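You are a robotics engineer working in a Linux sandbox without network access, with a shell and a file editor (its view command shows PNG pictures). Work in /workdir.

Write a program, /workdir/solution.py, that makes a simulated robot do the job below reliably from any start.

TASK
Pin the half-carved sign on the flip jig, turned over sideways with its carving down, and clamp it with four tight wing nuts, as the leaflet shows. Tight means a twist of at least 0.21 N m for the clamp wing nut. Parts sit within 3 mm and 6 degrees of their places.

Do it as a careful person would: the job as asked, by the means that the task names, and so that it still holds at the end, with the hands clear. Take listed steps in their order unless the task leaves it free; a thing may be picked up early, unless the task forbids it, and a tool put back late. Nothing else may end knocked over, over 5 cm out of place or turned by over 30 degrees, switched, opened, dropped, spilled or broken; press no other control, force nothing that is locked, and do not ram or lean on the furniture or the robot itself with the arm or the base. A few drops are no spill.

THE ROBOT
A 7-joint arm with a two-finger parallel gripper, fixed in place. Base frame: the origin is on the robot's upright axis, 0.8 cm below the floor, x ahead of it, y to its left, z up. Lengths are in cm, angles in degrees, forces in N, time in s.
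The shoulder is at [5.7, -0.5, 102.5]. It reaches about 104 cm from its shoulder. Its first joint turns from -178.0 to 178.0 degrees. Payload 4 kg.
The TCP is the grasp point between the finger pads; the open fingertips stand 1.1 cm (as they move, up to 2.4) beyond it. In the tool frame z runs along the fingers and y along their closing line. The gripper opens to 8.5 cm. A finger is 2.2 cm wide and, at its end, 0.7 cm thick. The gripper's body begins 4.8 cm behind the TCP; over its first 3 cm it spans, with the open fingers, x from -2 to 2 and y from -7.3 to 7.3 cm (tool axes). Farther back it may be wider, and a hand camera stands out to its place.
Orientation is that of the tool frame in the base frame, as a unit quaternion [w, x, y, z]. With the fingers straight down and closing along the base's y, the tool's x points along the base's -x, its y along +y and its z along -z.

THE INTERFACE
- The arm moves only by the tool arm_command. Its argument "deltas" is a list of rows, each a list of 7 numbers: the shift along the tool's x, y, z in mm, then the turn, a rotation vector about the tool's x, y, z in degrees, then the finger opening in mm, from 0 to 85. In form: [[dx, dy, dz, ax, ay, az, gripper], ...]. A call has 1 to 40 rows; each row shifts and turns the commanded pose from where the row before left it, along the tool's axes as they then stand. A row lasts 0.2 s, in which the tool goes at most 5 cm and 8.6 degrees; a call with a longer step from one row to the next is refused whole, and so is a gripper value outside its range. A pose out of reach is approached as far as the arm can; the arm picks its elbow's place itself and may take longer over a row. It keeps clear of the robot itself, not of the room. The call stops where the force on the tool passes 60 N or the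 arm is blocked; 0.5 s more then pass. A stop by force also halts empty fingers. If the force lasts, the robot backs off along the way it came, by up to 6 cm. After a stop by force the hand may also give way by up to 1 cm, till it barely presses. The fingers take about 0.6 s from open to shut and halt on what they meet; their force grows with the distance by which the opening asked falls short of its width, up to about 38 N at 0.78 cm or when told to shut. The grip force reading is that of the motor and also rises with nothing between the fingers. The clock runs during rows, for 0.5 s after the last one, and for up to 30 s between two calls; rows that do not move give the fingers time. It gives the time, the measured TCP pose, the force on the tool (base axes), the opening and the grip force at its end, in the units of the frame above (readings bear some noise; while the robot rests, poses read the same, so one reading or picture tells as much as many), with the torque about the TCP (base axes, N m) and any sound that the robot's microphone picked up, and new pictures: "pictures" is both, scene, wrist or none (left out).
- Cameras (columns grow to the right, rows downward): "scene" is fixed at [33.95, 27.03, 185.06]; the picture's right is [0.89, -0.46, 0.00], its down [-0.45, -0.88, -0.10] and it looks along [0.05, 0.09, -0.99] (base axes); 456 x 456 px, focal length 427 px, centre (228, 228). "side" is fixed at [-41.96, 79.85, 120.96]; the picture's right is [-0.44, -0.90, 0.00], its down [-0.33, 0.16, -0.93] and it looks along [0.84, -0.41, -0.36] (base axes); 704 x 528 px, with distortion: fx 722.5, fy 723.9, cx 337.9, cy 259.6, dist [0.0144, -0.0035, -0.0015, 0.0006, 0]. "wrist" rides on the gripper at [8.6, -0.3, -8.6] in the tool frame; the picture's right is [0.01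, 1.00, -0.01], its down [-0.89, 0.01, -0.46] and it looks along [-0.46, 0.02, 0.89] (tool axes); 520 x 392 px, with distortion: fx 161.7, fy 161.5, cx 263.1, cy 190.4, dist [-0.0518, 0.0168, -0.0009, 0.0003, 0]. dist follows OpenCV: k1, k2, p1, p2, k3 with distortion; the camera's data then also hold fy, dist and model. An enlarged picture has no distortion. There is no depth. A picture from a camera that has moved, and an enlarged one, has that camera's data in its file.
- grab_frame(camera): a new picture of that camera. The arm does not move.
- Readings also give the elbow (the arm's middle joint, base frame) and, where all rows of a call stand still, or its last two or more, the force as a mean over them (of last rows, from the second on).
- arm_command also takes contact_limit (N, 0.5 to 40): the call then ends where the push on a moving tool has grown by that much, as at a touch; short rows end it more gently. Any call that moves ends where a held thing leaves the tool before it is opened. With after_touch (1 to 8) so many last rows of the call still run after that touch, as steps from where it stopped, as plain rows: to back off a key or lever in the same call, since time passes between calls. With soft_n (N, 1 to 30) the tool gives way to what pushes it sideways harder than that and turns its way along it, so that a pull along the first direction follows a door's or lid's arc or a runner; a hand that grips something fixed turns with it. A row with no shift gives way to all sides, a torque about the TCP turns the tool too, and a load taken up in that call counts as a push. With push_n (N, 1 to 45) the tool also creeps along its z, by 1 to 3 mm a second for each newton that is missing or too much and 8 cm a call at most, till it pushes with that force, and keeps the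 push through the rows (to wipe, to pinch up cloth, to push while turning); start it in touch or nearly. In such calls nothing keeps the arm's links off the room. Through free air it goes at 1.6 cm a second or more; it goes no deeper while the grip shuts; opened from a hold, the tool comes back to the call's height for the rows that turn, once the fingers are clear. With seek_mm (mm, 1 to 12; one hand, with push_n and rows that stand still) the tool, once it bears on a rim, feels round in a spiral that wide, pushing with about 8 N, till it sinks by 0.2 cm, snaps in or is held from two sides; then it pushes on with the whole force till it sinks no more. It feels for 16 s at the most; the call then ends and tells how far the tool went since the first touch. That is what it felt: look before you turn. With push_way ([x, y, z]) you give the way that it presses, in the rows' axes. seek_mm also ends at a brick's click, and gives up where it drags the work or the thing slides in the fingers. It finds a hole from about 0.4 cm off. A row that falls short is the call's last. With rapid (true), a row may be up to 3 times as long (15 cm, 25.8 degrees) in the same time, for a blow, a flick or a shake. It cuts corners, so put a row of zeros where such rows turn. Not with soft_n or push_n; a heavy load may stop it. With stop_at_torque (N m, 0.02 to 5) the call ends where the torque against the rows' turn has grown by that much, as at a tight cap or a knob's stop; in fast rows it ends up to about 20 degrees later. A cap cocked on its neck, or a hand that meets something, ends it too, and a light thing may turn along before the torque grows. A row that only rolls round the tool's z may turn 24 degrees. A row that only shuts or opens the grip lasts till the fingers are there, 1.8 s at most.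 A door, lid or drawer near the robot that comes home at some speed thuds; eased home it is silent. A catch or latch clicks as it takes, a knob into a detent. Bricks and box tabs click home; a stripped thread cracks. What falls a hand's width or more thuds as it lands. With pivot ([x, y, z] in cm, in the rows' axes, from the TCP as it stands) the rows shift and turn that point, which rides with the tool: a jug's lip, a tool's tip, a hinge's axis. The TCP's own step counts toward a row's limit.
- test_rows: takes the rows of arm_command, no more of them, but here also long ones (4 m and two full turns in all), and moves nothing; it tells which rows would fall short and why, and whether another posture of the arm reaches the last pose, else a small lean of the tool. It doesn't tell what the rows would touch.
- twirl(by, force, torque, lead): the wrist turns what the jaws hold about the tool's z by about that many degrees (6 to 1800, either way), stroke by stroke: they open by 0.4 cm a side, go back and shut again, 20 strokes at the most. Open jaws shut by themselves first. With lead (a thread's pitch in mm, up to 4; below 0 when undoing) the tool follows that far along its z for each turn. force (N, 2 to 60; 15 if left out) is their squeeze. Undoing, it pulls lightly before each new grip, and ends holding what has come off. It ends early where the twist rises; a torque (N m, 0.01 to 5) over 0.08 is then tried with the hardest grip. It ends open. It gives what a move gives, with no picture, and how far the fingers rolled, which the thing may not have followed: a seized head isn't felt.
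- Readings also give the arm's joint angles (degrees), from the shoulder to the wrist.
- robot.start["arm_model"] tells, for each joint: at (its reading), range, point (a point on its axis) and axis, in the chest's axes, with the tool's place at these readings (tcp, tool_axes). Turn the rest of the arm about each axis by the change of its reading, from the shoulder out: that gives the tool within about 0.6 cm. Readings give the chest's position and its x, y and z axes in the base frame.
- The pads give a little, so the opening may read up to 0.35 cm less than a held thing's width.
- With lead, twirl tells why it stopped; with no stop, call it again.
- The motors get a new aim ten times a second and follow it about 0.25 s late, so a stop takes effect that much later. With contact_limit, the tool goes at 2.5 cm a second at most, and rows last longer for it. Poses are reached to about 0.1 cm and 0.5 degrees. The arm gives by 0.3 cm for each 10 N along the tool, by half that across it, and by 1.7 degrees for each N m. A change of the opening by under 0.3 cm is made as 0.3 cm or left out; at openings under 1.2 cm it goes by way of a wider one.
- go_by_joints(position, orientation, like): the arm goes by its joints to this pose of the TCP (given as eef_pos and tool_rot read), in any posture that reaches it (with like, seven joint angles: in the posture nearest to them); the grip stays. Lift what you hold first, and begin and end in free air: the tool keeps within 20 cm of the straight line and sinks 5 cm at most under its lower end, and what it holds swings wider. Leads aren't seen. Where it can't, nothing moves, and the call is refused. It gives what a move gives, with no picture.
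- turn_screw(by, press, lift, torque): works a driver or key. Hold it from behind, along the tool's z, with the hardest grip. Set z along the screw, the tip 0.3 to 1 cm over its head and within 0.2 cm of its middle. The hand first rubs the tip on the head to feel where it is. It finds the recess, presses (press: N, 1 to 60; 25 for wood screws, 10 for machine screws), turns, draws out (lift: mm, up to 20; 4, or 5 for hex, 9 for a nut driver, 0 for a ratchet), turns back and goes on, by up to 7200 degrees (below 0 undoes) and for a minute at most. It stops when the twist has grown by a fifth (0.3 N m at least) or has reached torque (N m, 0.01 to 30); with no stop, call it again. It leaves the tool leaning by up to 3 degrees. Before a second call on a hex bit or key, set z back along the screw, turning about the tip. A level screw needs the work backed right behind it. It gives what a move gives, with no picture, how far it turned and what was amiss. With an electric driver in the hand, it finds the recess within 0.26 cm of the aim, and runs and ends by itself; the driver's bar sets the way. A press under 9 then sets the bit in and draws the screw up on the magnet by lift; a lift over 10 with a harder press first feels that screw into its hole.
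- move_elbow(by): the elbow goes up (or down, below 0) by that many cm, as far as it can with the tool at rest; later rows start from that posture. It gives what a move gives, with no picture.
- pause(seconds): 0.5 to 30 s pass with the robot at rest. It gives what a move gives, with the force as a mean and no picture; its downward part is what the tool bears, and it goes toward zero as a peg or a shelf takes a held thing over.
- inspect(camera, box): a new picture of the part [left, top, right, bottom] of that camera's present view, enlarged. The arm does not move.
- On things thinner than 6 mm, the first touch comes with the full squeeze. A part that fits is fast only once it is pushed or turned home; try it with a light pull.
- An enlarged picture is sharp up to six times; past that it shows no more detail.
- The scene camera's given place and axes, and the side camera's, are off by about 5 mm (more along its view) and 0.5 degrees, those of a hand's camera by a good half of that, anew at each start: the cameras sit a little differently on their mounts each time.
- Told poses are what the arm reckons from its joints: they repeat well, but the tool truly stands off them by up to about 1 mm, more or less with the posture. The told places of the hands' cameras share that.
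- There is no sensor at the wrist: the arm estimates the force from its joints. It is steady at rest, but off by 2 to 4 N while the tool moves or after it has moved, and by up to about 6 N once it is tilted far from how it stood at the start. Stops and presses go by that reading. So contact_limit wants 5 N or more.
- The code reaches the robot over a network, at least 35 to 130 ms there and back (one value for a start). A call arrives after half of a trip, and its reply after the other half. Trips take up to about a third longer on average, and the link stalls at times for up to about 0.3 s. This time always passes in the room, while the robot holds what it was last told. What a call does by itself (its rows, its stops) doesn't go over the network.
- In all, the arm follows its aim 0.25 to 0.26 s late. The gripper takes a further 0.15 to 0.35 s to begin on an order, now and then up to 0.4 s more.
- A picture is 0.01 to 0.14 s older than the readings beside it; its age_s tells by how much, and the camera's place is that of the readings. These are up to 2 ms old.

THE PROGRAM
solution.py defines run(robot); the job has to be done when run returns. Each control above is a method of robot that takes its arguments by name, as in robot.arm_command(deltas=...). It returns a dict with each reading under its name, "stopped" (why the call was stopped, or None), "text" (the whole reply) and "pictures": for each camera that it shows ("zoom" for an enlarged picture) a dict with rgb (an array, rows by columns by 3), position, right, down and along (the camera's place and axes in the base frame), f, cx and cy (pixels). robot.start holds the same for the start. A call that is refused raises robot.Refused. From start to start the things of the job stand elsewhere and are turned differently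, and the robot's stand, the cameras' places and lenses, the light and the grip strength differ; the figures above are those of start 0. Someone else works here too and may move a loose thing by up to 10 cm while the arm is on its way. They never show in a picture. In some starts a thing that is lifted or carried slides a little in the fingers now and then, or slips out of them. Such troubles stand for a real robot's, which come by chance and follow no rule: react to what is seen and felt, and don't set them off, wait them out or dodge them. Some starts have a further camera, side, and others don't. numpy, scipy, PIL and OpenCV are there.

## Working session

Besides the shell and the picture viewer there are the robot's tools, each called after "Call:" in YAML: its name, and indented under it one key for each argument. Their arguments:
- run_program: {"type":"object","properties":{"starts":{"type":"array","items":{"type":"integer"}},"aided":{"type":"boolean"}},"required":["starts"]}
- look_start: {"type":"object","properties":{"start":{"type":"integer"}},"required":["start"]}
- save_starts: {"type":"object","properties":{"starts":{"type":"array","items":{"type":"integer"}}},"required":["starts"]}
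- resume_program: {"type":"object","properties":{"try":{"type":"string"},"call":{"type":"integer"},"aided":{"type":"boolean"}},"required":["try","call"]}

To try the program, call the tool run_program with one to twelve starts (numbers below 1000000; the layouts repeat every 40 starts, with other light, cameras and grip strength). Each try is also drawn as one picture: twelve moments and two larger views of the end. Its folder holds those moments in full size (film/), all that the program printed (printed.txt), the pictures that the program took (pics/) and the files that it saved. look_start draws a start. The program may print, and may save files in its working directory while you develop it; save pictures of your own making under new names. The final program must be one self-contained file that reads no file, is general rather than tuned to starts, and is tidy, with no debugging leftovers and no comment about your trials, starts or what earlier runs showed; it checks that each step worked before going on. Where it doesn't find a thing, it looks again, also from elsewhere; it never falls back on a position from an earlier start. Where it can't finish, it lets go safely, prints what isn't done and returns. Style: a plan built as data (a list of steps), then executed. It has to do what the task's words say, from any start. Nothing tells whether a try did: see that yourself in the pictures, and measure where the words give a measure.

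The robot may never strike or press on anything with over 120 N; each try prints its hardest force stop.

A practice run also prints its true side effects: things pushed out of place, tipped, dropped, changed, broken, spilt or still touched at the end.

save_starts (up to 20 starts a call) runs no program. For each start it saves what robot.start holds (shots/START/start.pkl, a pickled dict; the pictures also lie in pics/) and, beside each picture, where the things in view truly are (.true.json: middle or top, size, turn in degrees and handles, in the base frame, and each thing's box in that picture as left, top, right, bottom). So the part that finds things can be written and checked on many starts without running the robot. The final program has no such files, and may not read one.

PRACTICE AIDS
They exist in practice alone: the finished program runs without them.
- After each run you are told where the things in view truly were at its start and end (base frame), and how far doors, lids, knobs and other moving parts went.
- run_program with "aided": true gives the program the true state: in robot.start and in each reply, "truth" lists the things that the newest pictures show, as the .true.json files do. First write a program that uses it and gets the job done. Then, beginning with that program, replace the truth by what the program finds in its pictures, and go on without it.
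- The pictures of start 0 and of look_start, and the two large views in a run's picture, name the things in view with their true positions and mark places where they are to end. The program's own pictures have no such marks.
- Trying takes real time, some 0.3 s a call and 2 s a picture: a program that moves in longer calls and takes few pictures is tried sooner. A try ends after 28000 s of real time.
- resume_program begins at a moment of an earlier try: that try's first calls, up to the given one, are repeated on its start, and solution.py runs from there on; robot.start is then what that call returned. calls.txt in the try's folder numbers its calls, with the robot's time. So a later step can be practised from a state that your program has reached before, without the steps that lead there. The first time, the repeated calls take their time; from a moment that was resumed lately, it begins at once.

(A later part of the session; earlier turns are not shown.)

```bash
cd /workdir && wc -l src/*.py && cat build.py && cat exp/devbase.py && cat src/00_head.py src/10_geometry.py src/20_models.py
```

```text
    22 src/00_head.py
   212 src/10_geometry.py
   103 src/20_models.py
   269 src/30_vision.py
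   257 src/40_arm.py
   342 src/50_bench.py
   351 src/60_parts.py
    99 src/65_pins.py
   316 src/70_sign.py
    71 src/75_clamps.py
   156 src/80_nuts.py
    60 src/90_plan.py
  2258 total
import glob,sys
sys.path.append('/workdir/tools')
src=''.join(open(f).read() for f in sorted(glob.glob('/workdir/src/*.py')))
open('/workdir/core.py','w').write(src)
extra=''
for f in sys.argv[1:]:
    if ':' in f:
        from rec import records
        run,n=f.split(':'); extra+='STATE='+repr([r[3][1] for r in records(run) if r[1]=='tag' and r[3][0]=='state' and r[0]<=int(n)][-1])+'\n'
    else: extra+=open(f).read()+'\n'
open('/workdir/solution.py','w').write(src.rstrip('\n')+'\n'+('\n\n'+extra if extra else ''))
import time, pickle, os, sys
SPY=[]
def DEBUG(*a): SPY[0].note("#",*[np.round(x,2) if isinstance(x,(list,float,np.ndarray)) else x for x in a])
np.set_printoptions(precision=3, suppress=True, linewidth=200)
class Spy:
    def __init__(s,robot):
        SPY.append(s); s.r=robot; s.start=robot.start; s.Refused=robot.Refused; s.n=0; s.t0=time.time(); s.truth=robot.start.get('truth'); s.log=open('log.txt','w'); s.last=robot.start
        s.start=dict(robot.start); s.start['pictures']=dict(s.start.get('pictures',{}))
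        for c in ('scene','wrist'):
            if c not in s.start['pictures']: s.start['pictures'][c]=robot.grab_frame(camera=c)['pictures'][c]; s.n+=1
        s.rec=open('rec.pkl','wb'); s.save('start',{},s.start)
    def save(s,name,kw,r):
        if isinstance(r,dict):
            r=dict(r); r['pictures']={c:{**p,'rgb':cv2.imencode('.jpg',p['rgb'],[cv2.IMWRITE_JPEG_QUALITY,97,cv2.IMWRITE_JPEG_SAMPLING_FACTOR,cv2.IMWRITE_JPEG_SAMPLING_FACTOR_444])[1]} for c,p in r.get('pictures',{}).items()}
        pickle.dump((s.n,name,kw,r),s.rec); s.rec.flush()
    def note(s,*a):
        print(f'[{s.n}]',*a,file=s.log,flush=True)
    def tag(s,*a): s.save('tag',{},a)
    def __getattr__(s,name):
        def call(**kw):
            s.n+=1
            try: r=getattr(s.r,name)(**kw)
            except s.Refused as e:
                s.note('REFUSED',name,e); s.save(name,kw,str(e)); raise
            if r.get('truth'): s.truth=r['truth']
            s.save(name,kw,r)
            if 'eef_pos' in r:
                s.last=r
                o={k:v for k,v in kw.items() if k not in('deltas','position','orientation','like')}
                x={k:v for k,v in r.items() if k not in('text','truth','pictures','chest position','chest axes','elbow','tool_rot','stopped','clock','eef_pos','ft_force','ft_torque','width','finger_force','joint angles','mean force') and not k.startswith(('joints allow','stopped'))}
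                s.note('   .',name[:3],len(kw.get('deltas',())),o or '',f"t={r['clock']}/{time.time()-s.t0:.0f}",r['eef_pos'],'F',r['ft_force'],'M',r['ft_torque'],'w',r['width'],'q',[round(q) for q in r['joint angles']],(r['stopped'] or '')[:70],x or '')
            return r
        return call
    def alltruth(s):
        out=[]
        for c in s.start['pictures']:
            for th in s.grab_frame(camera=c)['truth']:
                if not any(o['name']==th['name'] and o['centre']==th['centre'] for o in out): out.append(th)
        return out
NAMES={JIG:'flip jig',SIGN:'half-carved sign',BOARD:'clamp board',CLAMP:'toe clamp',NUT:'clamp wing nut',PIN:'dowel pin',LEAFLET:'leaflet'}
def versus(t,T):
    c=[x for x in T or () if x['name']==NAMES.get(t.shape,'batten board')]
    s=f"{NAMES.get(t.shape,'?').split()[-1]} sc={t.score:.2f} tilt={t.tilt:.1f}"
    if c:
        x=min(c,key=lambda x:norm(t.middle-x['centre'])); s+=f"/{x['tilt']} ERR {(t.middle-x['centre']).round(2)} {wrap(heading(t.pose[:3,0])-x['yaw']):.0f}"
    else: s+=f" m={t.middle.round(2)} yaw={heading(t.pose[:3,0]):.1f}"
    return s
SHAPES=dict(JIG=JIG,SIGN=SIGN,BOARD=BOARD,CLAMP=CLAMP,NUT=NUT,PIN=PIN,LEAFLET=LEAFLET)
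def dump(x):
    if isinstance(x,Shape): return ('S',next((k for k,v in SHAPES.items() if v is x),None) or [s.tolist() for s in x.solids])
    if isinstance(x,Thing): return ('T',dump(x.shape),x.pose.tolist(),float(x.scale),float(x.score))
    if isinstance(x,np.ndarray): return ('A',x.tolist())
    if isinstance(x,dict): return ('D',[(dump(k),dump(v)) for k,v in x.items()])
    if isinstance(x,(list,tuple,set)): return (type(x).__name__,[dump(v) for v in x])
    return ('V',x.item() if isinstance(x,np.generic) else x)
def load(x):
    k=x[0]
    if k=='S': return SHAPES[x[1]] if isinstance(x[1],str) else Shape(x[1],step=2.0)
    if k=='T': t=Thing(load(x[1]),np.array(x[2]),x[3]); t.score=x[4]; return t
    if k=='A': return np.array(x[1])
    if k=='D': return {load(a):load(b) for a,b in x[1]}
    if k=='V': return x[1]
    return dict(list=list,tuple=tuple,set=set)[k](load(v) for v in x[1])
def checkpoint(b,name=''):
    a=b.arm; SPY[0].tag('state',dump(({k:v for k,v in vars(b).items() if k not in('arm','first_view')},a.scene.fix,a.wrist.fix,a.asked_opening))); SPY[0].note('# STATE',name)
def restore(b,st):
    a=b.arm; d,a.scene.fix,a.wrist.fix,a.asked_opening=load(st); vars(b).update(d)
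def CHECK(*things):
    for t in things: SPY[0].note('# CHECK',versus(t,SPY[0].truth))
def report(b,*shapes,camera='scene'):
    r=SPY[0]
    if r.truth is None: return
    T=r.grab_frame(camera=camera)['truth']; J=[t for t in T if t['name']=='flip jig']
    P=inv(standing([*J[0]['centre'][:2],J[0]['foot_top_z'][0]+JIG_HEIGHT*b.scale],heading(b.jig.pose[:3,0]))) if J else inv(b.jig.pose)
    for t in T:
        p=apply(P,t['centre'])/b.scale
        if t['name'] in [NAMES[s] for s in shapes] and (abs(p[0])<9 and abs(p[1])<14): r.note('# TRUE',t['name'].split()[-1],p.round(2) if t not in J else (t['centre']-b.jig.middle).round(2),round(wrap(t['yaw']-heading(b.jig.pose[:3,0]))),t['tilt'],{k:v for k,v in t.items() if k not in('name','centre','yaw','tilt','size','foot_top_z','box')} or '')
def RESUME(b,left):
    if 'STATE' in globals():
        restore(b,STATE); n=globals().get('SKIP') or 2+len(b.fitted); del left[:n]
    if 'HOOK' in globals(): HOOK(b,left)
"""Pin a half-carved sign on its flip jig, carving down, and clamp it with four wing nuts.

Every thing of the job has a small solid model. Things are found, and each step is checked, by
fitting the edges of these models to the pictures; the same models keep the hand clear of the
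things. Lengths are in cm, angles in degrees, and a pose is a 4 x 4 matrix in the base frame.
"""
from collections import namedtuple
from copy import copy
from functools import lru_cache
from itertools import islice, product

import cv2
import numpy as np
from scipy.linalg import block_diag
from scipy.spatial import ConvexHull
from scipy.spatial.transform import Rotation


class Trouble(Exception):
    """A step did not come out as it should."""


# ---------------------------------------------------------------- geometry

X, Y, Z = np.eye(3)
norm = np.linalg.norm
inv = np.linalg.inv


def unit(v):
    return v / (norm(v, axis=-1, keepdims=True) + 1e-12)


def wrap(angle, period=360):
    return (angle + period / 2) % period - period / 2


def heading(v):
    return np.degrees(np.arctan2(v[1], v[0]))


def toward(angle):
    return np.array([np.cos(np.radians(angle)), np.sin(np.radians(angle)), 0.0])


def angle_between(a, b):
    return np.degrees(np.arctan2(norm(np.cross(a, b)), a @ b))


def frame(rotation, origin):
    pose = np.eye(4)
    pose[:3, :3], pose[:3, 3] = rotation, origin
    return pose


def shift(v):
    return frame(np.eye(3), v)


def turn(axis, angle, about=(0, 0, 0)):
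    rotation = cv2.Rodrigues(unit(np.asarray(axis, float)) * np.radians(angle))[0]
    return frame(rotation, about - rotation @ about)


def swing(a, b, about=(0, 0, 0)):
    """The shortest turn that takes direction a to direction b."""
    return turn(np.cross(a, b), angle_between(a, b), about)


def turn_vector(a, b):
    """The turn from pose a to pose b in the axes of a, in degrees."""
    return Rotation.from_matrix(a[:3, :3].T @ b[:3, :3]).as_rotvec(degrees=True)


def between(a, b, share):
    """The pose that lies this share of the way from pose a to pose b."""
    spin = turn_vector(a, b)
    return shift(share * (b[:3, 3] - a[:3, 3])) @ a @ turn(spin, share * norm(spin))


def apply(pose, points):
    return np.asarray(points) @ pose[:3, :3].T + pose[:3, 3]


def standing(origin, yaw):
    return shift(origin) @ turn(Z, yaw)


def box(xs, ys, zs):
    return np.array(list(product(xs, ys, zs)), float)


def both(half):
    return -half, half


def arc(radius, centre, start=0, stop=360, steps=24):
    return np.array([centre + radius * toward(a) for a in np.linspace(start, stop, steps + 1)])


def lathe(profile, x=0.0, y=0.0, steps=24):
    """The corners of a round solid with this profile of (radius, height) pairs."""
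    return np.vstack([arc(r, (x, y, z), steps=steps)[:-1] for r, z in profile])


def closed(points):
    return np.vstack([points, points[:1]])


def spaced(a, b, step):
    """Evenly spaced points on the line from a to b."""
    count = max(1, round(norm(b - a) / step))
    return a + np.outer((np.arange(count) + 0.5) / count, b - a)


class Shape:
    """Convex solids, and lines drawn on their faces as (points, face normal)."""

    def __init__(self, solids, lines=(), step=0.3):
        hulls = [ConvexHull(solid) for solid in solids]
        self.solids = [hull.points[hull.vertices] for hull in hulls]
        self.planes = [np.unique(hull.equations.round(6), axis=0) for hull in hulls]
        self.corners = np.vstack(self.solids)
        self.middle = (self.corners.min(0) + self.corners.max(0)) / 2
        self.radius = norm(self.corners - self.middle, axis=1).max()
        rows = []
        for k, hull in enumerate(hulls):
            normals = hull.equations[:, :3]
            own = np.vstack([
                self.edge(*hull.points[np.intersect1d(hull.simplices[i], hull.simplices[j])],
                          normals[i], normals[j], step)
                for i, near in enumerate(hull.neighbors) for j in near
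                if i < j and normals[i] @ normals[j] < 0.9999])
            rows.append(own[self.distance(own[:, :3], skip=k) > 0.005])
        for points, normal in lines:
            rows += [self.edge(a, b, normal, normal, step) for a, b in zip(points, points[1:])]
        self.points, self.tangents, self.left, self.right, share = np.split(np.vstack(rows), [3, 6, 9, 12], 1)
        self.share = share[:, 0]
        flatness = np.sum(self.left * self.right, axis=1)
        self.drawn = flatness > 0.9999
        self.sharp = self.drawn | (flatness < 0.7)

    @staticmethod
    def edge(a, b, left, right, step):
        """Samples of an edge: point, tangent, the normals on its two sides, share of the length."""
        points = spaced(a, b, step)
        rest = np.r_[unit(b - a), left, right, np.sqrt(norm(b - a) / len(points) / step)]
        return np.hstack([points, np.tile(rest, (len(points), 1))])

    def distance(self, points, skip=None):
        nearest = np.full(len(points), np.inf)
        for k, planes in enumerate(self.planes):
            if k != skip:
                nearest = np.minimum(nearest, (points @ planes[:, :3].T + planes[:, 3]).max(axis=1))
        return nearest

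    def hides(self, points, eye):
        """Which of the points lie behind a solid, as seen from the eye."""
        hidden = np.zeros(len(points), bool)
        for planes in self.planes:
            outside = points @ planes[:, :3].T + planes[:, 3] + 0.01
            rate = planes[:, :3] @ eye + planes[:, 3] + 0.01 - outside + 1e-12
            crossing = -outside / rate
            enter = np.where(rate < 0, crossing, 0).max(axis=1, initial=0)
            hidden |= enter < np.where(rate > 0, crossing, 1).min(axis=1, initial=1)
        return hidden

    def seen_from(self, eye):
        """The numbers of the edge samples that show from the eye."""
        sight = eye - self.points
        left, right = np.sum(sight * self.left, axis=1) > 0, np.sum(sight * self.right, axis=1) > 0
        facing = np.flatnonzero((left ^ right) | (left & self.sharp))
        return facing[~self.hides(self.points[facing], eye)]


class Thing:
    """A shape at a pose and a scale, with a score of how well the pictures bear that out."""

    def __init__(self, shape, pose, scale=1.0):
        self.shape, self.pose, self.scale, self.score = shape, pose, scale, 0.0

    def at(self, pose):
        return Thing(self.shape, pose, self.scale)

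    @property
    def origin(self):
        return self.pose[:3, 3]

    @property
    def middle(self):
        return self.to_base(self.shape.middle)

    @property
    def corners(self):
        return self.to_base(self.shape.corners)

    @property
    def radius(self):
        return self.shape.radius * self.scale

    @property
    def tilt(self):
        return angle_between(self.pose[:3, 2], Z)

    def to_base(self, points):
        return apply(self.pose, np.asarray(points) * self.scale)

    def to_own(self, points):
        return (points - self.origin) @ self.pose[:3, :3] / self.scale

    def place(self, point):
        """The pose with this thing's axes at one of its points."""
        return frame(self.pose[:3, :3], self.to_base(point))

    def distance(self, points):
        return self.shape.distance(self.to_own(points)) * self.scale

    def hides(self, points, eye):
        hidden = np.zeros(len(points), bool)
        near = norm(np.cross(unit(points - eye), self.middle - eye), axis=1) < self.radius
        if near.any():
            hidden[near] = self.shape.hides(self.to_own(points[near]), self.to_own(eye))
        return hidden

    def seen_from(self, eye, screens=()):
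        chosen = self.shape.seen_from(self.to_own(eye))
        for screen in screens:
            chosen = chosen[~screen.hides(self.to_base(self.shape.points[chosen]), eye)]
        return chosen

    def edges(self, chosen):
        return self.to_base(self.shape.points[chosen]), self.shape.tangents[chosen] @ self.pose[:3, :3].T


# ---------------------------------------------------------------- models, at scale 1

JIG_HEIGHT, RISER_HEIGHT, RISER_HALF_WIDTH = 5.66, 3.66, 5.6
STUD_HEIGHT = 2.73
STUDS = [(3.8, 10.0), (-3.8, -10.0), (-3.8, 10.0), (3.8, -10.0)]
HOLES = [(0.0, 6.6), (0.0, -6.6)]
ARROWS = np.array([(x, -10.2, -RISER_HEIGHT) for x in (-8.2, -7.75, 7.75, 8.2)])
SIGN_HALF = np.array([8.0, 7.5, 0.6])
PIN_LENGTH, PIN_DEPTH = 4.0, 1.4
CLAMP_HALF_WIDTH, CLAMP_HALF_LENGTH, CLAMP_STEP, CLAMP_HEIGHT = 1.475, 3.29, 1.24, 1.95
NUT_WING, NUT_HEIGHT = 1.44, 1.28
PITCH = 0.125
BOARD_HEIGHT = 1.7
BOARD_HOLES, BOARD_HOLE_DEPTH = [(4.5, -10.5), (-4.5, -10.5)], 1.2
STAND_HEIGHT = 5.7
PAD_HALF_WIDTH = 1.1

JIG = Shape(
    [box(both(10), both(14), (-JIG_HEIGHT, -RISER_HEIGHT)), box(both(RISER_HALF_WIDTH), both(13.6), (-RISER_HEIGHT, 0))]
    + [lathe([(0.385, 0), (0.385, STUD_HEIGHT - 0.08), (0.315, STUD_HEIGHT)], x, y, 12) for x, y in STUDS],
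    [(arc(0.3, (x, y, 0)), Z) for x, y in HOLES], step=0.5)

SIGN = Shape(
    [box(*map(both, SIGN_HALF))],
    [(arc(0.3, (x, y, side * 0.6), steps=16), side * Z) for x, y in HOLES for side in (1, -1)]
    + [(closed(np.vstack([arc(5.62, (0, -0.1, 0.6), 45, 135, 12), box([-6.8], (3.87, -5.45), [0.6]),
                          box([6.8], (-5.45, 3.87), [0.6])])), Z)]
    + [(np.array([(side * x, y, -0.6) for x, y in ((0, 3), (1.5, 0.35), (0.48, 0.35), (0.48, -3), (0, -3))]), -Z)
       for side in (1, -1)], step=0.3)

PIN = Shape([lathe([(0.225, 0), (0.295, 0.2), (0.295, PIN_LENGTH - 0.2), (0.225, PIN_LENGTH)], steps=16)], step=0.1)

CLAMP = Shape(
    [box(both(CLAMP_HALF_WIDTH), both(CLAMP_HALF_LENGTH), (CLAMP_STEP, CLAMP_HEIGHT)),
     box(both(CLAMP_HALF_WIDTH), (-2.79, 2.46), (0, CLAMP_STEP))],
    [(closed(np.vstack([arc(0.44, (0, 1.69, z), 0, 180, 8), arc(0.44, (0, -1.69, z), 180, 360, 8)])), normal)
     for z, normal in ((CLAMP_HEIGHT, Z), (0, -Z))], step=0.17)

NUT = Shape(
    [lathe([(1.395, 0), (1.395, 0.16), (0.74, 0.4)]), lathe([(0.72, 0.35), (0.57, 1.15)], steps=20)]
    + [[(side * x, y, z) for y in both(0.19) for x, z in
        ((0.5, 0.3), (1.3, 0.15), (NUT_WING, 0.85), (NUT_WING, 1.1), (1.21, 1.25), (0.88, NUT_HEIGHT), (0.5, 1.0))]
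       for side in (1, -1)],
    [(arc(0.39, (0, 0, 1.15), steps=16), Z), (arc(0.39, (0, 0, 0), steps=16), -Z)], step=0.14)

BOARD = Shape([box(both(10), both(13.5), (-BOARD_HEIGHT, 0))], step=0.6)

LEAFLET = Shape([[(x, y + back, z) for x in both(21) for y, z in ((0, 0.2), (15.4, 26.5)) for back in (0, 0.1)]], step=1.0)


def stand_shape(height, width=1.0, length=1.0):
    """The board with the two battens on which the sign lies."""
    solids = [box(both(6.5), both(8.5), (0, 0.31))] + [box(both(4.5), (3.1 * end, 4.9 * end), (0.31, 1)) for end in (1, -1)]
    return Shape([solid * (width, length, height) for solid in solids], step=0.5)


def fingertip(opening):
    """How far the fingertips stand beyond the TCP."""
    return np.sqrt(5.75 ** 2 - (opening / 2 - 0.55) ** 2) - 3.3


def finger_solids(opening):
    """The pad, its backing and the links of each finger, in the tool frame."""
    inner, tip = opening / 2, fingertip(opening)
    knuckle, back = 6.1 + 0.135 * opening, -6.3 - 0.27 * opening
    outline = [(inner, tip - 3.8), (inner + 2.1, tip - 4.3), (inner + 2.5 + 0.06 * opening, tip - 4.8),
               (knuckle, back + 0.3), (knuckle, back - 0.4), (4.2, -9), (0, -9), (0, -4.8)]
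    finger = [box(both(PAD_HALF_WIDTH), (inner, inner + 0.7), (tip - 3.75, tip)),
              box(both(0.75), (inner + 0.7, inner + 1.3), (tip - 4.2, tip - 0.55)),
              np.array([(x, y, z) for y, z in outline for x in both(1.45 if y > inner + 2 else 1.95)])]
    return [solid * (1, side, 1) for solid in finger for side in (1, -1)]


@lru_cache(maxsize=None)
def hand_shape(opening):
    """The gripper with its cameras and the wrist."""
    body = [lathe([(4.0, -9.3), (4.0, -25)], steps=10), lathe([(4.0, -25), (5.6, -29), (5.6, -35)], steps=8),
            box((-4.8, 11.8), both(2.2), (-12.8, -7.8)), box((3, 8.4), both(4.7), (-18, -14))]
    return Shape(finger_solids(opening) + body, step=1.5)


@lru_cache(maxsize=1)
def arm_shape(opening, *joints):
    """The hand and the links between these joints, which are points in the tool frame."""
    joint = box(*[both(5.5)] * 3)
    return Shape(hand_shape(opening).solids + [np.vstack([joint + a, joint + b]) for a, b in zip(joints, joints[1:])], step=20)


@lru_cache(maxsize=None)
def fingers_shape(opening):
    return Shape(finger_solids(opening), step=1.5)


def pads_shape(opening):
    """The two finger pads in detail, as a mark for the hand camera."""
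    tip, inner = fingertip(opening), opening / 2
    corner = arc(0.55, (PAD_HALF_WIDTH - 0.55, tip - 0.55, 0), 0, 90, 5)[:, :2]
    outline = [(side * x, z) for x, z in (*corner, (PAD_HALF_WIDTH, tip - 3.75)) for side in (1, -1)]
    return Shape([[(x, side * y, z) for x, z in outline for y in (inner, inner + 0.65)] for side in (1, -1)],
                 [(box([PAD_HALF_WIDTH], [side * (inner + 0.15)], (tip - 3.75, tip - 0.55)), X) for side in (1, -1)],
                 step=0.15)
```

```bash
cd /workdir && cat src/30_vision.py src/40_arm.py
```

```text
# ---------------------------------------------------------------- pictures and model fitting

class Camera:
    """A camera, with the correction of its told pose and the doubt about that pose."""

    def __init__(self, name, picture, doubt):
        self.name, self.lens, self.doubt, self.fix = name, picture, doubt, np.eye(4)

    def window(self, pose, points):
        """The box round these points in the camera's whole picture, shaped like that picture."""
        lens = self.lens
        size = np.array(lens["rgb"].shape[1::-1], float)
        seen = apply(inv(pose @ self.fix), points)
        flat = np.clip(seen[:, :2] / np.maximum(seen[:, 2:], 1), -2, 2)
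        square = np.sum(flat ** 2, axis=1, keepdims=True)
        k1, k2 = lens.get("dist", (0, 0))[:2]
        pixels = np.clip(lens["f"] * flat * (1 + k1 * square + k2 * square ** 2) + (lens["cx"], lens["cy"]), 0, size)
        half = size * np.clip((np.ptp(pixels, axis=0) / size).max(), 1 / 6, 0.98) / 2
        middle = np.clip((pixels.min(0) + pixels.max(0)) / 2, half, size - half)
        return [round(float(v)) for v in (*(middle - half), *(middle + half))]


def told_pose(picture):
    axes = np.column_stack([picture["right"], picture["down"], picture["along"]])
    return frame(Rotation.from_matrix(axes).as_matrix(), picture["position"])


def sample(image, pixels):
    pixels = pixels.astype(np.float32)
    return cv2.remap(image, pixels[..., 0], pixels[..., 1], cv2.INTER_LINEAR, borderMode=cv2.BORDER_REPLICATE)


def edge_strength(slope):
    """How surely a slope of log colour per pixel is an edge, from 0 to 1."""
    return np.clip((slope - 0.008) / 0.03, 0, 1) * (0.7 + 0.3 * np.minimum(slope / 0.2, 1))


class View:
    """A picture without distortion; screens are things that may hide others in it."""

    def __init__(self, camera, picture, screens=()):
        self.camera, self.told, self.screens = camera, told_pose(picture), list(screens)
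        self.focal, self.centre = picture["f"], np.array([picture["cx"], picture["cy"]]) - 0.5
        self.tone = cv2.GaussianBlur(np.log(picture["rgb"].astype(np.float32) + 25), (0, 0), 0.8)
        self.size = np.array(self.tone.shape[1::-1])
        light = np.exp(self.tone[::3])
        self.grain = np.median(norm(light[:, 2:] - light[:, :-2], axis=2)) / 2

    @property
    def pose(self):
        return self.told @ self.camera.fix

    @property
    def eye(self):
        return self.pose[:3, 3]

    def project(self, points):
        seen = apply(inv(self.pose), points)
        return self.focal * seen[..., :2] / np.maximum(seen[..., 2:], 0.5) + self.centre

    def shows(self, points):
        pixels = self.project(points)
        return np.all((pixels > 3) & (pixels < self.size - 4), axis=-1)

    def without_shadows(self):
        """A copy in which changes of hue count for much more than changes of brightness."""
        view = copy(self)
        view.tone = 3 * self.tone - 2.75 * self.tone.mean(axis=2, keepdims=True)
        return view

    def colours(self, points):
        return sample(self.tone, self.project(points)[None])[0]

    def at_height(self, points, height):
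        """Where the lines of sight through these points pass that height."""
        return self.eye + (points - self.eye) * (height - self.eye[2]) / (points[..., 2:] - self.eye[2])

    def visible(self, thing, screened=True):
        chosen = thing.seen_from(self.eye, self.screens if screened else ())
        return chosen[self.shows(thing.edges(chosen)[0])]

    def find_edges(self, points, tangents, reach):
        """For each model edge point: its normal in the picture, and the offset along that normal
        and the strength of the likeliest picture edge within about reach cm of it."""
        pixels = self.project(points)
        along = unit(self.project(points + 0.01 * tangents) - pixels)
        normals = along[:, ::-1] * (1, -1)
        spread = max(1.2, reach * self.focal / np.median(norm(points - self.eye, axis=1)))
        steps = np.arange(-int(2 * spread) - 3, int(2 * spread) + 4)
        line = pixels[:, None] + steps[:, None] * normals[:, None]
        strips = [sample(self.tone, line + aside * along[:, None]) for aside in (-1.5, 0, 1.5)]
        light = np.exp(sum(strips) / 3)
        rise = norm(light[:, 2:] - light[:, :-2], axis=2) / 2
        slope = (rise - self.grain) / light[:, 1:-1].mean(axis=2) - norm(strips[2] - strips[0], axis=2)[:, 1:-1] / 3
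        before, here, after = rise[:, :-2], rise[:, 1:-1], rise[:, 2:]
        strength = edge_strength(slope[:, 1:-1]) * ((here >= before) & (here > after))
        offset = steps[2:-2] + np.clip((after - before) / (2 * (2 * here - before - after) + 1e-6), -0.5, 0.5)
        best = np.arange(len(points)), np.argmax(strength * np.exp(-0.5 * (offset / spread) ** 2), axis=1)
        return normals, offset[best], strength[best], spread

    def support(self, thing, reach=0.04, only=None, least=0.5):
        """The length of the thing's edges that the picture confirms, and the length that should show.
        However much is screened, the latter is at least this share of what would show otherwise."""
        share = thing.shape.share * (1 if only is None else only)
        chosen, least = self.visible(thing), least * share[self.visible(thing, screened=False)].sum()
        if len(chosen) == 0:
            return 0.0, least
        _, offset, strength, spread = self.find_edges(*thing.edges(chosen), reach)
        return share[chosen] @ (strength * np.exp(-0.5 * (offset / spread) ** 2)), max(share[chosen].sum(), least)


def slack(across=0.0, up=0.0, tilt=0.0, yaw=0.0, size=0.0, axes=np.eye(4)):
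    """How far a fit may take a pose: shifts along and turns about these axes, and a change of scale."""
    room = np.diag([*np.broadcast_to(across, 2), up, *np.radians([*np.broadcast_to(tilt, 2), yaw]), size])
    return block_diag(axes[:3, :3], axes[:3, :3], 1) @ room


def nudge(step):
    return frame(cv2.Rodrigues(step[3:6])[0], step[:3])


def adjust(sightings, loose, reach):
    """Fit model edges to pictures. Sightings are (thing, view) pairs; loose gives the slack of
    each thing or camera that may change; reach is how far off the edges may be at first."""
    column = {item: 7 * k for k, item in enumerate(loose)}
    room = block_diag(*loose.values())
    total = np.zeros(len(room))
    for count, width in enumerate([*np.geomspace(reach, 0.03, 7), 0.02, 0.02]):
        if count % 3 == 0:
            visible = [view.visible(thing) for thing, view in sightings]
        matrix, vector = np.eye(len(room)), -total
        for (thing, view), chosen in zip(sightings, visible):
            if len(chosen) < 4:
                continue
            points, tangents = thing.edges(chosen)
            normals, offset, strength, spread = view.find_edges(points, tangents, width)
            seen = apply(inv(view.pose), points)
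            pull = np.column_stack([normals, -np.sum(normals * seen[:, :2], axis=1) / seen[:, 2]])
            pull *= view.focal / seen[:, 2:]
            rows = np.zeros((len(points), len(room)))
            if thing in column:
                push, lever = pull @ view.pose[:3, :3].T, points - thing.origin
                rows[:, column[thing]:][:, :7] = np.column_stack([push, np.cross(lever, push), np.sum(lever * push, 1)])
            if view.camera in column:
                rows[:, column[view.camera]:][:, :6] = -np.column_stack([pull, np.cross(seen, pull)])
            rows = rows @ room
            weight = strength / (1 + (1.5 * offset / spread) ** 2) ** 2 * min(1.0, 150 / len(points))
            matrix = matrix + rows.T @ (rows * weight[:, None])
            vector = vector + rows.T @ (weight * offset)
        change = np.linalg.solve(matrix, vector)
        total = total + change
        for item, k in column.items():
            step = (room @ change)[k:k + 7]
            if isinstance(item, Camera):
                item.fix = item.fix @ nudge(step)
            else:
                item.pose = shift(item.origin) @ nudge(step) @ shift(-item.origin) @ item.pose
                item.scale *= 1 + step[6]


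def rate(thing, views, only=None):
    """The share of the thing's visible edges, or of only some of them, that the views confirm."""
    found, expected = np.sum([view.support(thing, only=only) for view in views], axis=0)
    return found / (expected + 3)


def is_missing(thing, views, share, only=None):
    """Whether the thing should show in some of the views, and none confirms this share of its edges."""
    supports = [view.support(thing, only=only, least=0) for view in views]
    return max((found / expected for found, expected in supports if expected > 25), default=1) < share


def fit(thing, views, room, reach):
    """A copy of the thing, fitted to the views and rated."""
    fitted = thing.at(thing.pose)
    adjust([(fitted, view) for view in views], {fitted: room}, reach)
    fitted.score = rate(fitted, views)
    return fitted


def best_of(things):
    return max(things, key=lambda thing: thing.score)


def fit_around(thing, views, room, span):
    """Like fit, for a thing that may be up to span from its place."""
    offsets = [0 * Z] + [0.65 * span * toward(angle) for angle in range(0, 360, 60)]
    best = best_of(fit(thing.at(shift(offset) @ thing.pose), views, room, 0.45 * span) for offset in offsets)
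    return best_of([best, fit_around(best, views, room, span / 2)]) if span > 0.7 else best


class Chart:
    """A view redrawn on a level plane, for searching it for a thing's outline."""

    DIRECTIONS = 12

    def __init__(self, view, middle, half, cell, smear=0.7):
        self.view, self.middle, self.cell, self.count = view, middle, cell, int(half / cell)
        steps = np.arange(-self.count, self.count + 1) * cell
        self.points = middle + steps[None, :, None] * X + steps[:, None, None] * Y
        blur = 0.35 * cell * view.focal / norm(middle - view.eye)
        self.tone = sample(cv2.GaussianBlur(view.tone, (0, 0), blur), view.project(self.points))
        self.shown = view.shows(self.points)
        gx, gy = (cv2.Sobel(self.tone, -1, *order, scale=1 / 8) for order in ((1, 0), (0, 1)))
        across = [norm(gx * way[1] - gy * way[0], axis=2).astype(np.float32)
                  for way in map(toward, np.arange(self.DIRECTIONS) * 180 / self.DIRECTIONS)]
        clean = [edge_strength((slope - 2.5 * across[k - self.DIRECTIONS // 2]) / 2) for k, slope in enumerate(across)]
        self.layers = np.array([cv2.GaussianBlur(layer * self.shown, (0, 0), smear) for layer in clean])

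    def flatten(self, points):
        """Chart cells (column, row) at which these points show."""
        return (self.view.at_height(points, self.middle[2]) - self.middle)[:, :2] / self.cell + self.count

    def layers_of(self, points, tangents):
        """The numbers of the layers in which edges through these points with these tangents show."""
        ways = self.flatten(points + 0.01 * tangents) - self.flatten(points)
        return np.round(heading(ways.T) * self.DIRECTIONS / 180).astype(int) % self.DIRECTIONS

    def clear_of(self, things):
        """The cells that show something other than these things."""
        clear = self.shown.astype(np.uint8)
        for thing in things:
            outline = cv2.convexHull(self.flatten(thing.corners).round().astype(np.int32))
            cv2.polylines(cv2.fillConvexPoly(clear, outline, 0), [outline], True, 0, 2)
        return clear.astype(bool)

    def peaks(self, values, blur, apart, floor=0.0):
        """The places where the values peak, highest first."""
        values = cv2.GaussianBlur(values.astype(np.float32), (0, 0), blur / self.cell)
        while values.max() > floor:
            u, v = cv2.minMaxLoc(values)[3]
            cv2.circle(values, (u, v), round(apart / self.cell), 0, -1)
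            yield self.points[v, u]

    def slide(self, thing, span):
        """A copy of the thing, slid level by up to span to where its outline matches best."""
        chosen = thing.seen_from(self.view.eye)
        lengths = np.cumsum(thing.shape.share[chosen] ** 2)
        points, tangents = thing.edges(chosen[np.searchsorted(lengths, np.linspace(0, lengths[-1], 110)[:-1])])
        cells = self.flatten(points)
        reach = int(span / self.cell)
        total = np.zeros((2 * reach + 1,) * 2, np.float32)
        for (u, v), k in zip(np.round(cells).astype(int), self.layers_of(points, tangents)):
            if reach <= min(u, v) and max(u, v) <= 2 * self.count - reach:
                total += self.layers[k][v - reach:v + reach + 1, u - reach:u + reach + 1]
        _, peak, _, (u, v) = cv2.minMaxLoc(total)
        height = (self.view.eye[2] - points[:, 2].mean()) / (self.view.eye[2] - self.middle[2])
        found = thing.at(shift(np.array([u - reach, v - reach, 0]) * self.cell * height) @ thing.pose)
        found.score = peak / len(cells)
        return found

    def matches(self, things, offsets):
        """For each thing at each offset, how much of its outline shows where nothing screens it."""
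        hand, *others = self.view.screens
        clear = self.clear_of(others) & ~hand.hides(self.points.reshape(-1, 3), self.view.eye).reshape(self.shown.shape)
        evidence = (self.layers - 0.1) * cv2.erode(clear.astype(np.uint8), np.ones((7, 7)), borderValue=0)
        totals = []
        for thing in things:
            points, tangents = thing.edges(thing.seen_from(self.view.eye))
            cells = self.flatten((points + offsets[:, None]).reshape(-1, 3)).round().astype(int)
            u, v = cells.clip(0, 2 * self.count).T.reshape(2, len(offsets), -1)
            totals.append(evidence[self.layers_of(points, tangents), v, u].sum(axis=1))
        return np.array(totals)

    def search(self, guesses, span, keep):
        """The best matches among the guesses, each slid to its best place."""
        return sorted((self.slide(guess, span) for guess in guesses), key=lambda thing: -thing.score)[:keep]


# ---------------------------------------------------------------- the arm

class Arm:
    """Moves the tool and takes pictures.

    Pose, joints and opening are the latest readings; aim is where the motors are taken to pull the tool.
    """

    MAST = np.array([-5.5, 17.0])  # the pole on the robot's own stand
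    MAST_ANGLE = 112  # beyond this angle of its first joint the upper arm would meet that pole
    YIELD = 0.02  # cm by which the tool yields away from the robot for each N that it pushes down

    def __init__(self, robot):
        self.robot = robot
        self.read(robot.start)
        self.aim, self.asked_opening = self.pose, min(self.opening, 8.5)
        model = robot.start["arm_model"]
        points, axes = np.array([*model["point"], model["tcp"]]), np.array(model["axis"])
        self.shoulder = robot.start["chest position"] + np.array([*points[0, :2], points[1, 2]])
        self.foot = self.shoulder[2] - 28.5
        self.upper, self.fore, self.hand = (abs((points[k + 1] - points[k - 1]) @ axes[k]) for k in (2, 4, 6))
        self.limits = np.array(model["range"])
        self.limits[0, 1] = self.MAST_ANGLE
        self.stretch, self.out_of_reach = self.upper + self.fore - 0.6, []
        pictures = robot.start["pictures"]
        self.scene = Camera("scene", pictures["scene"], slack(0.6, 1.2, 0.6, 0.6))
        self.wrist = Camera("wrist", pictures["wrist"], slack(0.4, 0.6, 0.4, 0.4))
        self.mount = inv(self.pose) @ told_pose(pictures["wrist"])

    def read(self, reply):
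        w, x, y, z = reply["tool_rot"]
        self.pose = frame(Rotation.from_quat([x, y, z, w]).as_matrix(), reply["eef_pos"])
        self.joints, self.elbow, self.opening = np.array(reply["joint angles"]), reply["elbow"], reply["width"]
        self.force, self.torque = np.array(reply.get("mean force", reply["ft_force"])), np.array(reply["ft_torque"])
        return reply["stopped"]

    def look(self, camera, points, margin=0.0, screens=()):
        """An enlarged picture of the space round these points."""
        on_hand = camera is self.wrist
        pose = self.pose @ self.mount if on_hand else told_pose(camera.lens)
        points = np.reshape(points, (-1, 1, 3)) + box(both(margin), both(margin), [0]) @ pose[:3, :3].T
        reply = self.robot.inspect(camera=camera.name, box=camera.window(pose, points.reshape(-1, 3)))
        return View(camera, reply["pictures"]["zoom"], [self.body(on_hand), *screens])

    def body(self, fingers_only):
        """The robot's own parts, as a thing that hides others."""
        opening = round(self.opening, 1)
        joints = map(tuple, apply(inv(self.pose), [self.shoulder, self.elbow]).round())
        return Thing(fingers_shape(opening) if fingers_only else arm_shape(opening, *joints, (0, 0, -self.hand)), self.pose)

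    def to_wrist(self, pose):
        """The line from the shoulder to the wrist with the tool at this pose."""
        return pose[:3, 3] - self.hand * pose[:3, 2] - self.shoulder

    def posture(self, pose):
        """Joint angles that reach the pose with the elbow high, and how awkward they are; or None."""
        line = self.to_wrist(pose)
        length = norm(line)
        if length > self.stretch + 0.01 or norm(line[:2]) < 20:
            return None
        if any(norm((pose - bad)[:3, 3]) < 6 and norm(turn_vector(pose, bad)) < 12 for bad in self.out_of_reach):
            return None
        side = unit(np.cross(Z, line))
        along = (self.upper ** 2 - self.fore ** 2 + length ** 2) / (2 * length)
        out = np.sqrt(self.upper ** 2 - along ** 2) * np.cross(unit(line), side)
        for swivel in (0, 15, -15, 30, -30, 45, -45, 60, -60):
            elbow = along * unit(line) + apply(turn(line, swivel), out)
            upper, fore = unit(elbow), unit(line - elbow)
            hinge = unit(np.cross(upper, fore))
            first = min(self.ball_angles(np.column_stack([np.cross(hinge, upper), hinge, upper])),
                        key=lambda q: abs(q[2]))
            forearm = np.column_stack([np.cross(hinge, fore), hinge, fore])
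            last = self.ball_angles(forearm.T @ pose[:3, :3] * (-1, -1, 1))[0]
            joints = np.array([*first, angle_between(upper, fore), *last]) * (1, 1, -1, 1, -1, 1, -1)
            room = np.minimum(joints - self.limits[:, 0], self.limits[:, 1] - joints).min()
            links = self.shoulder + np.vstack([spaced(elbow, line, 3), spaced(line, line + 20 * pose[:3, 2], 3)])
            to_mast = norm(links[:, :2] - self.MAST, axis=1).min()
            if room > 3 and joints[5] > 12 and elbow[2] > -8 and to_mast > 9.5:
                cramped = max(0, 20 - room) + max(0, 25 - joints[5]) + 5 * max(0, 13 - to_mast)
                return joints, abs(swivel) / 20 + cramped / 10 + (joints[6] / 130) ** 2
        return None

    @staticmethod
    def ball_angles(r):
        """Both sets of turns about z, y and z that make up a rotation."""
        a, b, c = heading(r[:2, 2]), angle_between(r[:, 2], Z), heading((-r[2, 0], r[2, 1]))
        return [(a, b, c), (wrap(a + 180), -b, wrap(c + 180))]

    def leaned(self, pose, about, spare=0.0):
        """The pose, leaned about a point as little as brings it within reach."""
        axis = np.cross(about - self.shoulder, Z)
        for angle in np.arange(0, 60, 0.5):
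            leaned = turn(axis, angle, about) @ pose
            if norm(self.to_wrist(leaned)) <= self.stretch - spare:
                break
        return leaned

    def drawn_in(self, pose, spare=0.0):
        """The pose, shifted level toward the robot if it is out of reach."""
        line = self.to_wrist(pose)
        excess = norm(line[:2]) - np.sqrt((self.stretch - spare) ** 2 - line[2] ** 2)
        return shift(-max(excess, 0) * unit(line * (1, 1, 0))) @ pose

    def raised(self, pose, height):
        return self.drawn_in(shift(Z * max(0, height - pose[2, 3])) @ pose)

    def command(self, rows, **options):
        """Run rows of six numbers, or of seven with the opening in cm; tell why they stopped."""
        for first in range(0, len(rows), 40):
            deltas = []
            for row in rows[first:first + 40]:
                self.asked_opening = row[6] if len(row) > 6 else self.asked_opening
                self.aim = self.aim @ shift(row[:3]) @ turn(row[3:6], norm(row[3:6]))
                deltas.append((np.array([*row[:6], self.asked_opening]) * (10, 10, 10, 1, 1, 1, 10)).tolist())
            stopped = self.read(self.robot.arm_command(deltas=deltas, **options))
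            self.aim = between(self.aim, self.pose, 0.35 if self.is_at(self.aim) and not stopped else 1)
            if stopped:
                return stopped
        return None

    def step(self, goal, stride=3.0, turning=7.0, via=(), **options):
        """Go straight toward a pose, by at most stride cm and turning degrees a row."""
        rows = []
        for start, end in zip([self.aim, *via], [*via, goal]):
            way, spin = end[:3, 3] - start[:3, 3], turn_vector(start, end)
            count = int(max(norm(way) / stride, norm(spin) / turning)) + 1
            rows += [[*(way @ (start @ turn(spin, norm(spin) * k / count))[:3, :3] / count), *(spin / count)]
                     for k in range(count)]
        return self.command(rows, **options)

    def miss(self, goal):
        return norm(goal[:3, 3] - self.pose[:3, 3])

    def is_at(self, goal):
        return self.miss(goal) < 0.25 and norm(turn_vector(self.pose, goal)) < 1.2

    def try_move(self, goal, stride, turning, via):
        """Go straight toward a pose through free air; tell whether the tool got there."""
        for path in (via, (), ()):
            stopped = self.step(goal, stride, turning, path)
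            if stopped:
                raise Trouble(f"the arm was stopped ({stopped})")
            if self.is_at(goal):
                return True
        return False

    def move(self, goal, stride=3.0, turning=7.0, via=()):
        if not self.try_move(goal, stride, turning, via):
            self.out_of_reach.append(goal)
            raise Trouble("the arm fell short of a pose")

    def settle(self, goal, marks):
        """Creep to a pose until these points of the tool frame are closely in place, or something is in the way."""
        free = self.force
        for tolerance in np.linspace(0.05, 0.1, 10):
            self.step(goal, 0.5, 3.0)
            off = norm((apply(goal, marks) - apply(self.pose, marks)) * (1, 1, 0.5), axis=1).max()
            if off < tolerance or norm(self.force - free) > 8:
                return

    def feel(self, goal, limit=7, stride=0.4):
        """Go straight to a pose, but stop at a touch; tell whether there was one."""
        return bool(self.step(goal, stride, 2.0, contact_limit=limit))

    def reach(self, goal, stride=0.4):
        """Feel the way to a pose; tell whether the tool got there."""
        return any(not self.feel(goal, limit, stride) or self.miss(goal) < 0.25 for limit in (7, 5))

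    @property
    def outward(self):
        return unit((self.pose[:3, 3] - self.shoulder) * (1, 1, 0))

    def steering(self, over, force):
        """Rows that keep the fingertips over their place in a pose while the push changes to a force."""
        tips, aside = fingertip(0) * Z, self.force * (1, 1, 0)
        way = apply(over, tips) - apply(self.pose, tips) + 0.015 * max(0, norm(aside) - 4) * unit(aside)
        way -= self.YIELD * (force - self.force[2]) * self.outward
        return [[*(way * (0.5, 0.5, 0)) @ self.pose[:3, :3], 0, 0, 0]] * 2

    def press(self, force, over=None, seek=0):
        """Push down, keeping over a pose if one is given; on a rim, feel round for the hole within seek mm.
        Beyond the 45 N that can be asked, the push is slanted so that 45 N are its share along the slant."""
        share = min(1.0, 45 / force)
        way = -share * Z - np.sqrt(1 - share ** 2) * self.outward
        rows = [[0] * 6] * 3 if over is None else self.steering(over, force)
        self.command(rows + [[0] * 6] * 4, push_n=min(force, 45), push_way=(way @ self.pose[:3, :3]).tolist(),
                     **({"seek_mm": seek} if seek else {}))

    def press_down_to(self, goal, most=52):
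        """Push ever harder until the tool has sunk to a pose, then ease off; tell how far it falls short."""
        for force in (10, 15, 21, 27, 33, 39, 45, 45, 48, 52, 52):
            there = self.pose[2, 3] < goal[2, 3] + 0.12
            self.press(force, goal)
            if there or force >= most:
                break
        for force in np.linspace(force, 3, int(force / 10) + 2)[1:]:
            self.press(float(force), goal)
        return self.pose[2, 3] - goal[2, 3]

    def grip(self, opening, rows=1):
        """Bring the fingers to an opening, over so many rows."""
        openings = np.linspace(self.opening, opening, rows + 1)[1:].clip(0, 8.5)
        self.command([[0] * 6 + [width] for width in openings] + [[0] * 6])

    def rise(self, height):
        if self.pose[2, 3] < height - 0.5:
            self.step(self.raised(self.aim, height))

    def can_slide_to(self, goal, most_roll=120):
        """Whether a straight move gets to a pose in its good posture."""
        found = self.posture(goal)
        if found is None:
            return False
        change = np.abs(found[0] - self.joints)
        sweep = abs(wrap(heading(self.to_wrist(goal)) - heading(self.to_wrist(self.pose))))
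        return self.joints[5] > 10 and sweep < 60 and change[2] < 55 and change[4] < 80 and change[6] < most_roll

    def slide_to(self, goal, joints):
        """Try a straight move to a pose with about these joint angles; tell whether the tool got there."""
        roll = self.joints[6] - joints[6]
        via = [self.aim @ turn(Z, share * (roll - 60 * np.sign(roll))) for share in (0.5, 1) if abs(roll) > 90]
        return self.try_move(goal, 3.0, 8.0, via)

    def swing_to(self, goal, splits=2):
        """Go to a pose in free air, in a good posture."""
        found = self.posture(goal)
        if found is None:
            return self.move(goal)
        if self.can_slide_to(goal, 360) and self.slide_to(goal, found[0]):
            return None
        x, y, z, w = map(float, Rotation.from_matrix(goal[:3, :3]).as_quat())
        self.rise(goal[2, 3] + 5)
        try:
            self.read(self.robot.go_by_joints(position=self.raised(goal, goal[2, 3] + 5)[:3, 3].tolist(),
                                              orientation=[w, x, y, z], like=found[0].tolist()))
            self.aim = self.pose
        except self.robot.Refused:
            if splits:
                sweep = wrap(heading(self.to_wrist(goal)) - heading(self.to_wrist(self.pose)))
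                halfway = turn(Z, sweep / 2, self.shoulder) @ between(self.pose, turn(Z, -sweep, self.shoulder) @ goal, 0.5)
                self.swing_to(self.drawn_in(halfway, 4), splits - 1)
                self.swing_to(goal, splits - 1)
        return self.move(goal)

    def travel(self, goal, height):
        """Go to a pose by way of a safe height."""
        self.rise(height)
        self.swing_to(self.raised(goal, height))
        if not self.is_at(goal):
            self.move(goal)


def hand_down(origin, camera_side):
    """The tool pose with the fingers straight down and the hand camera toward this heading."""
    return standing(origin, camera_side) @ turn(X, 180)
```

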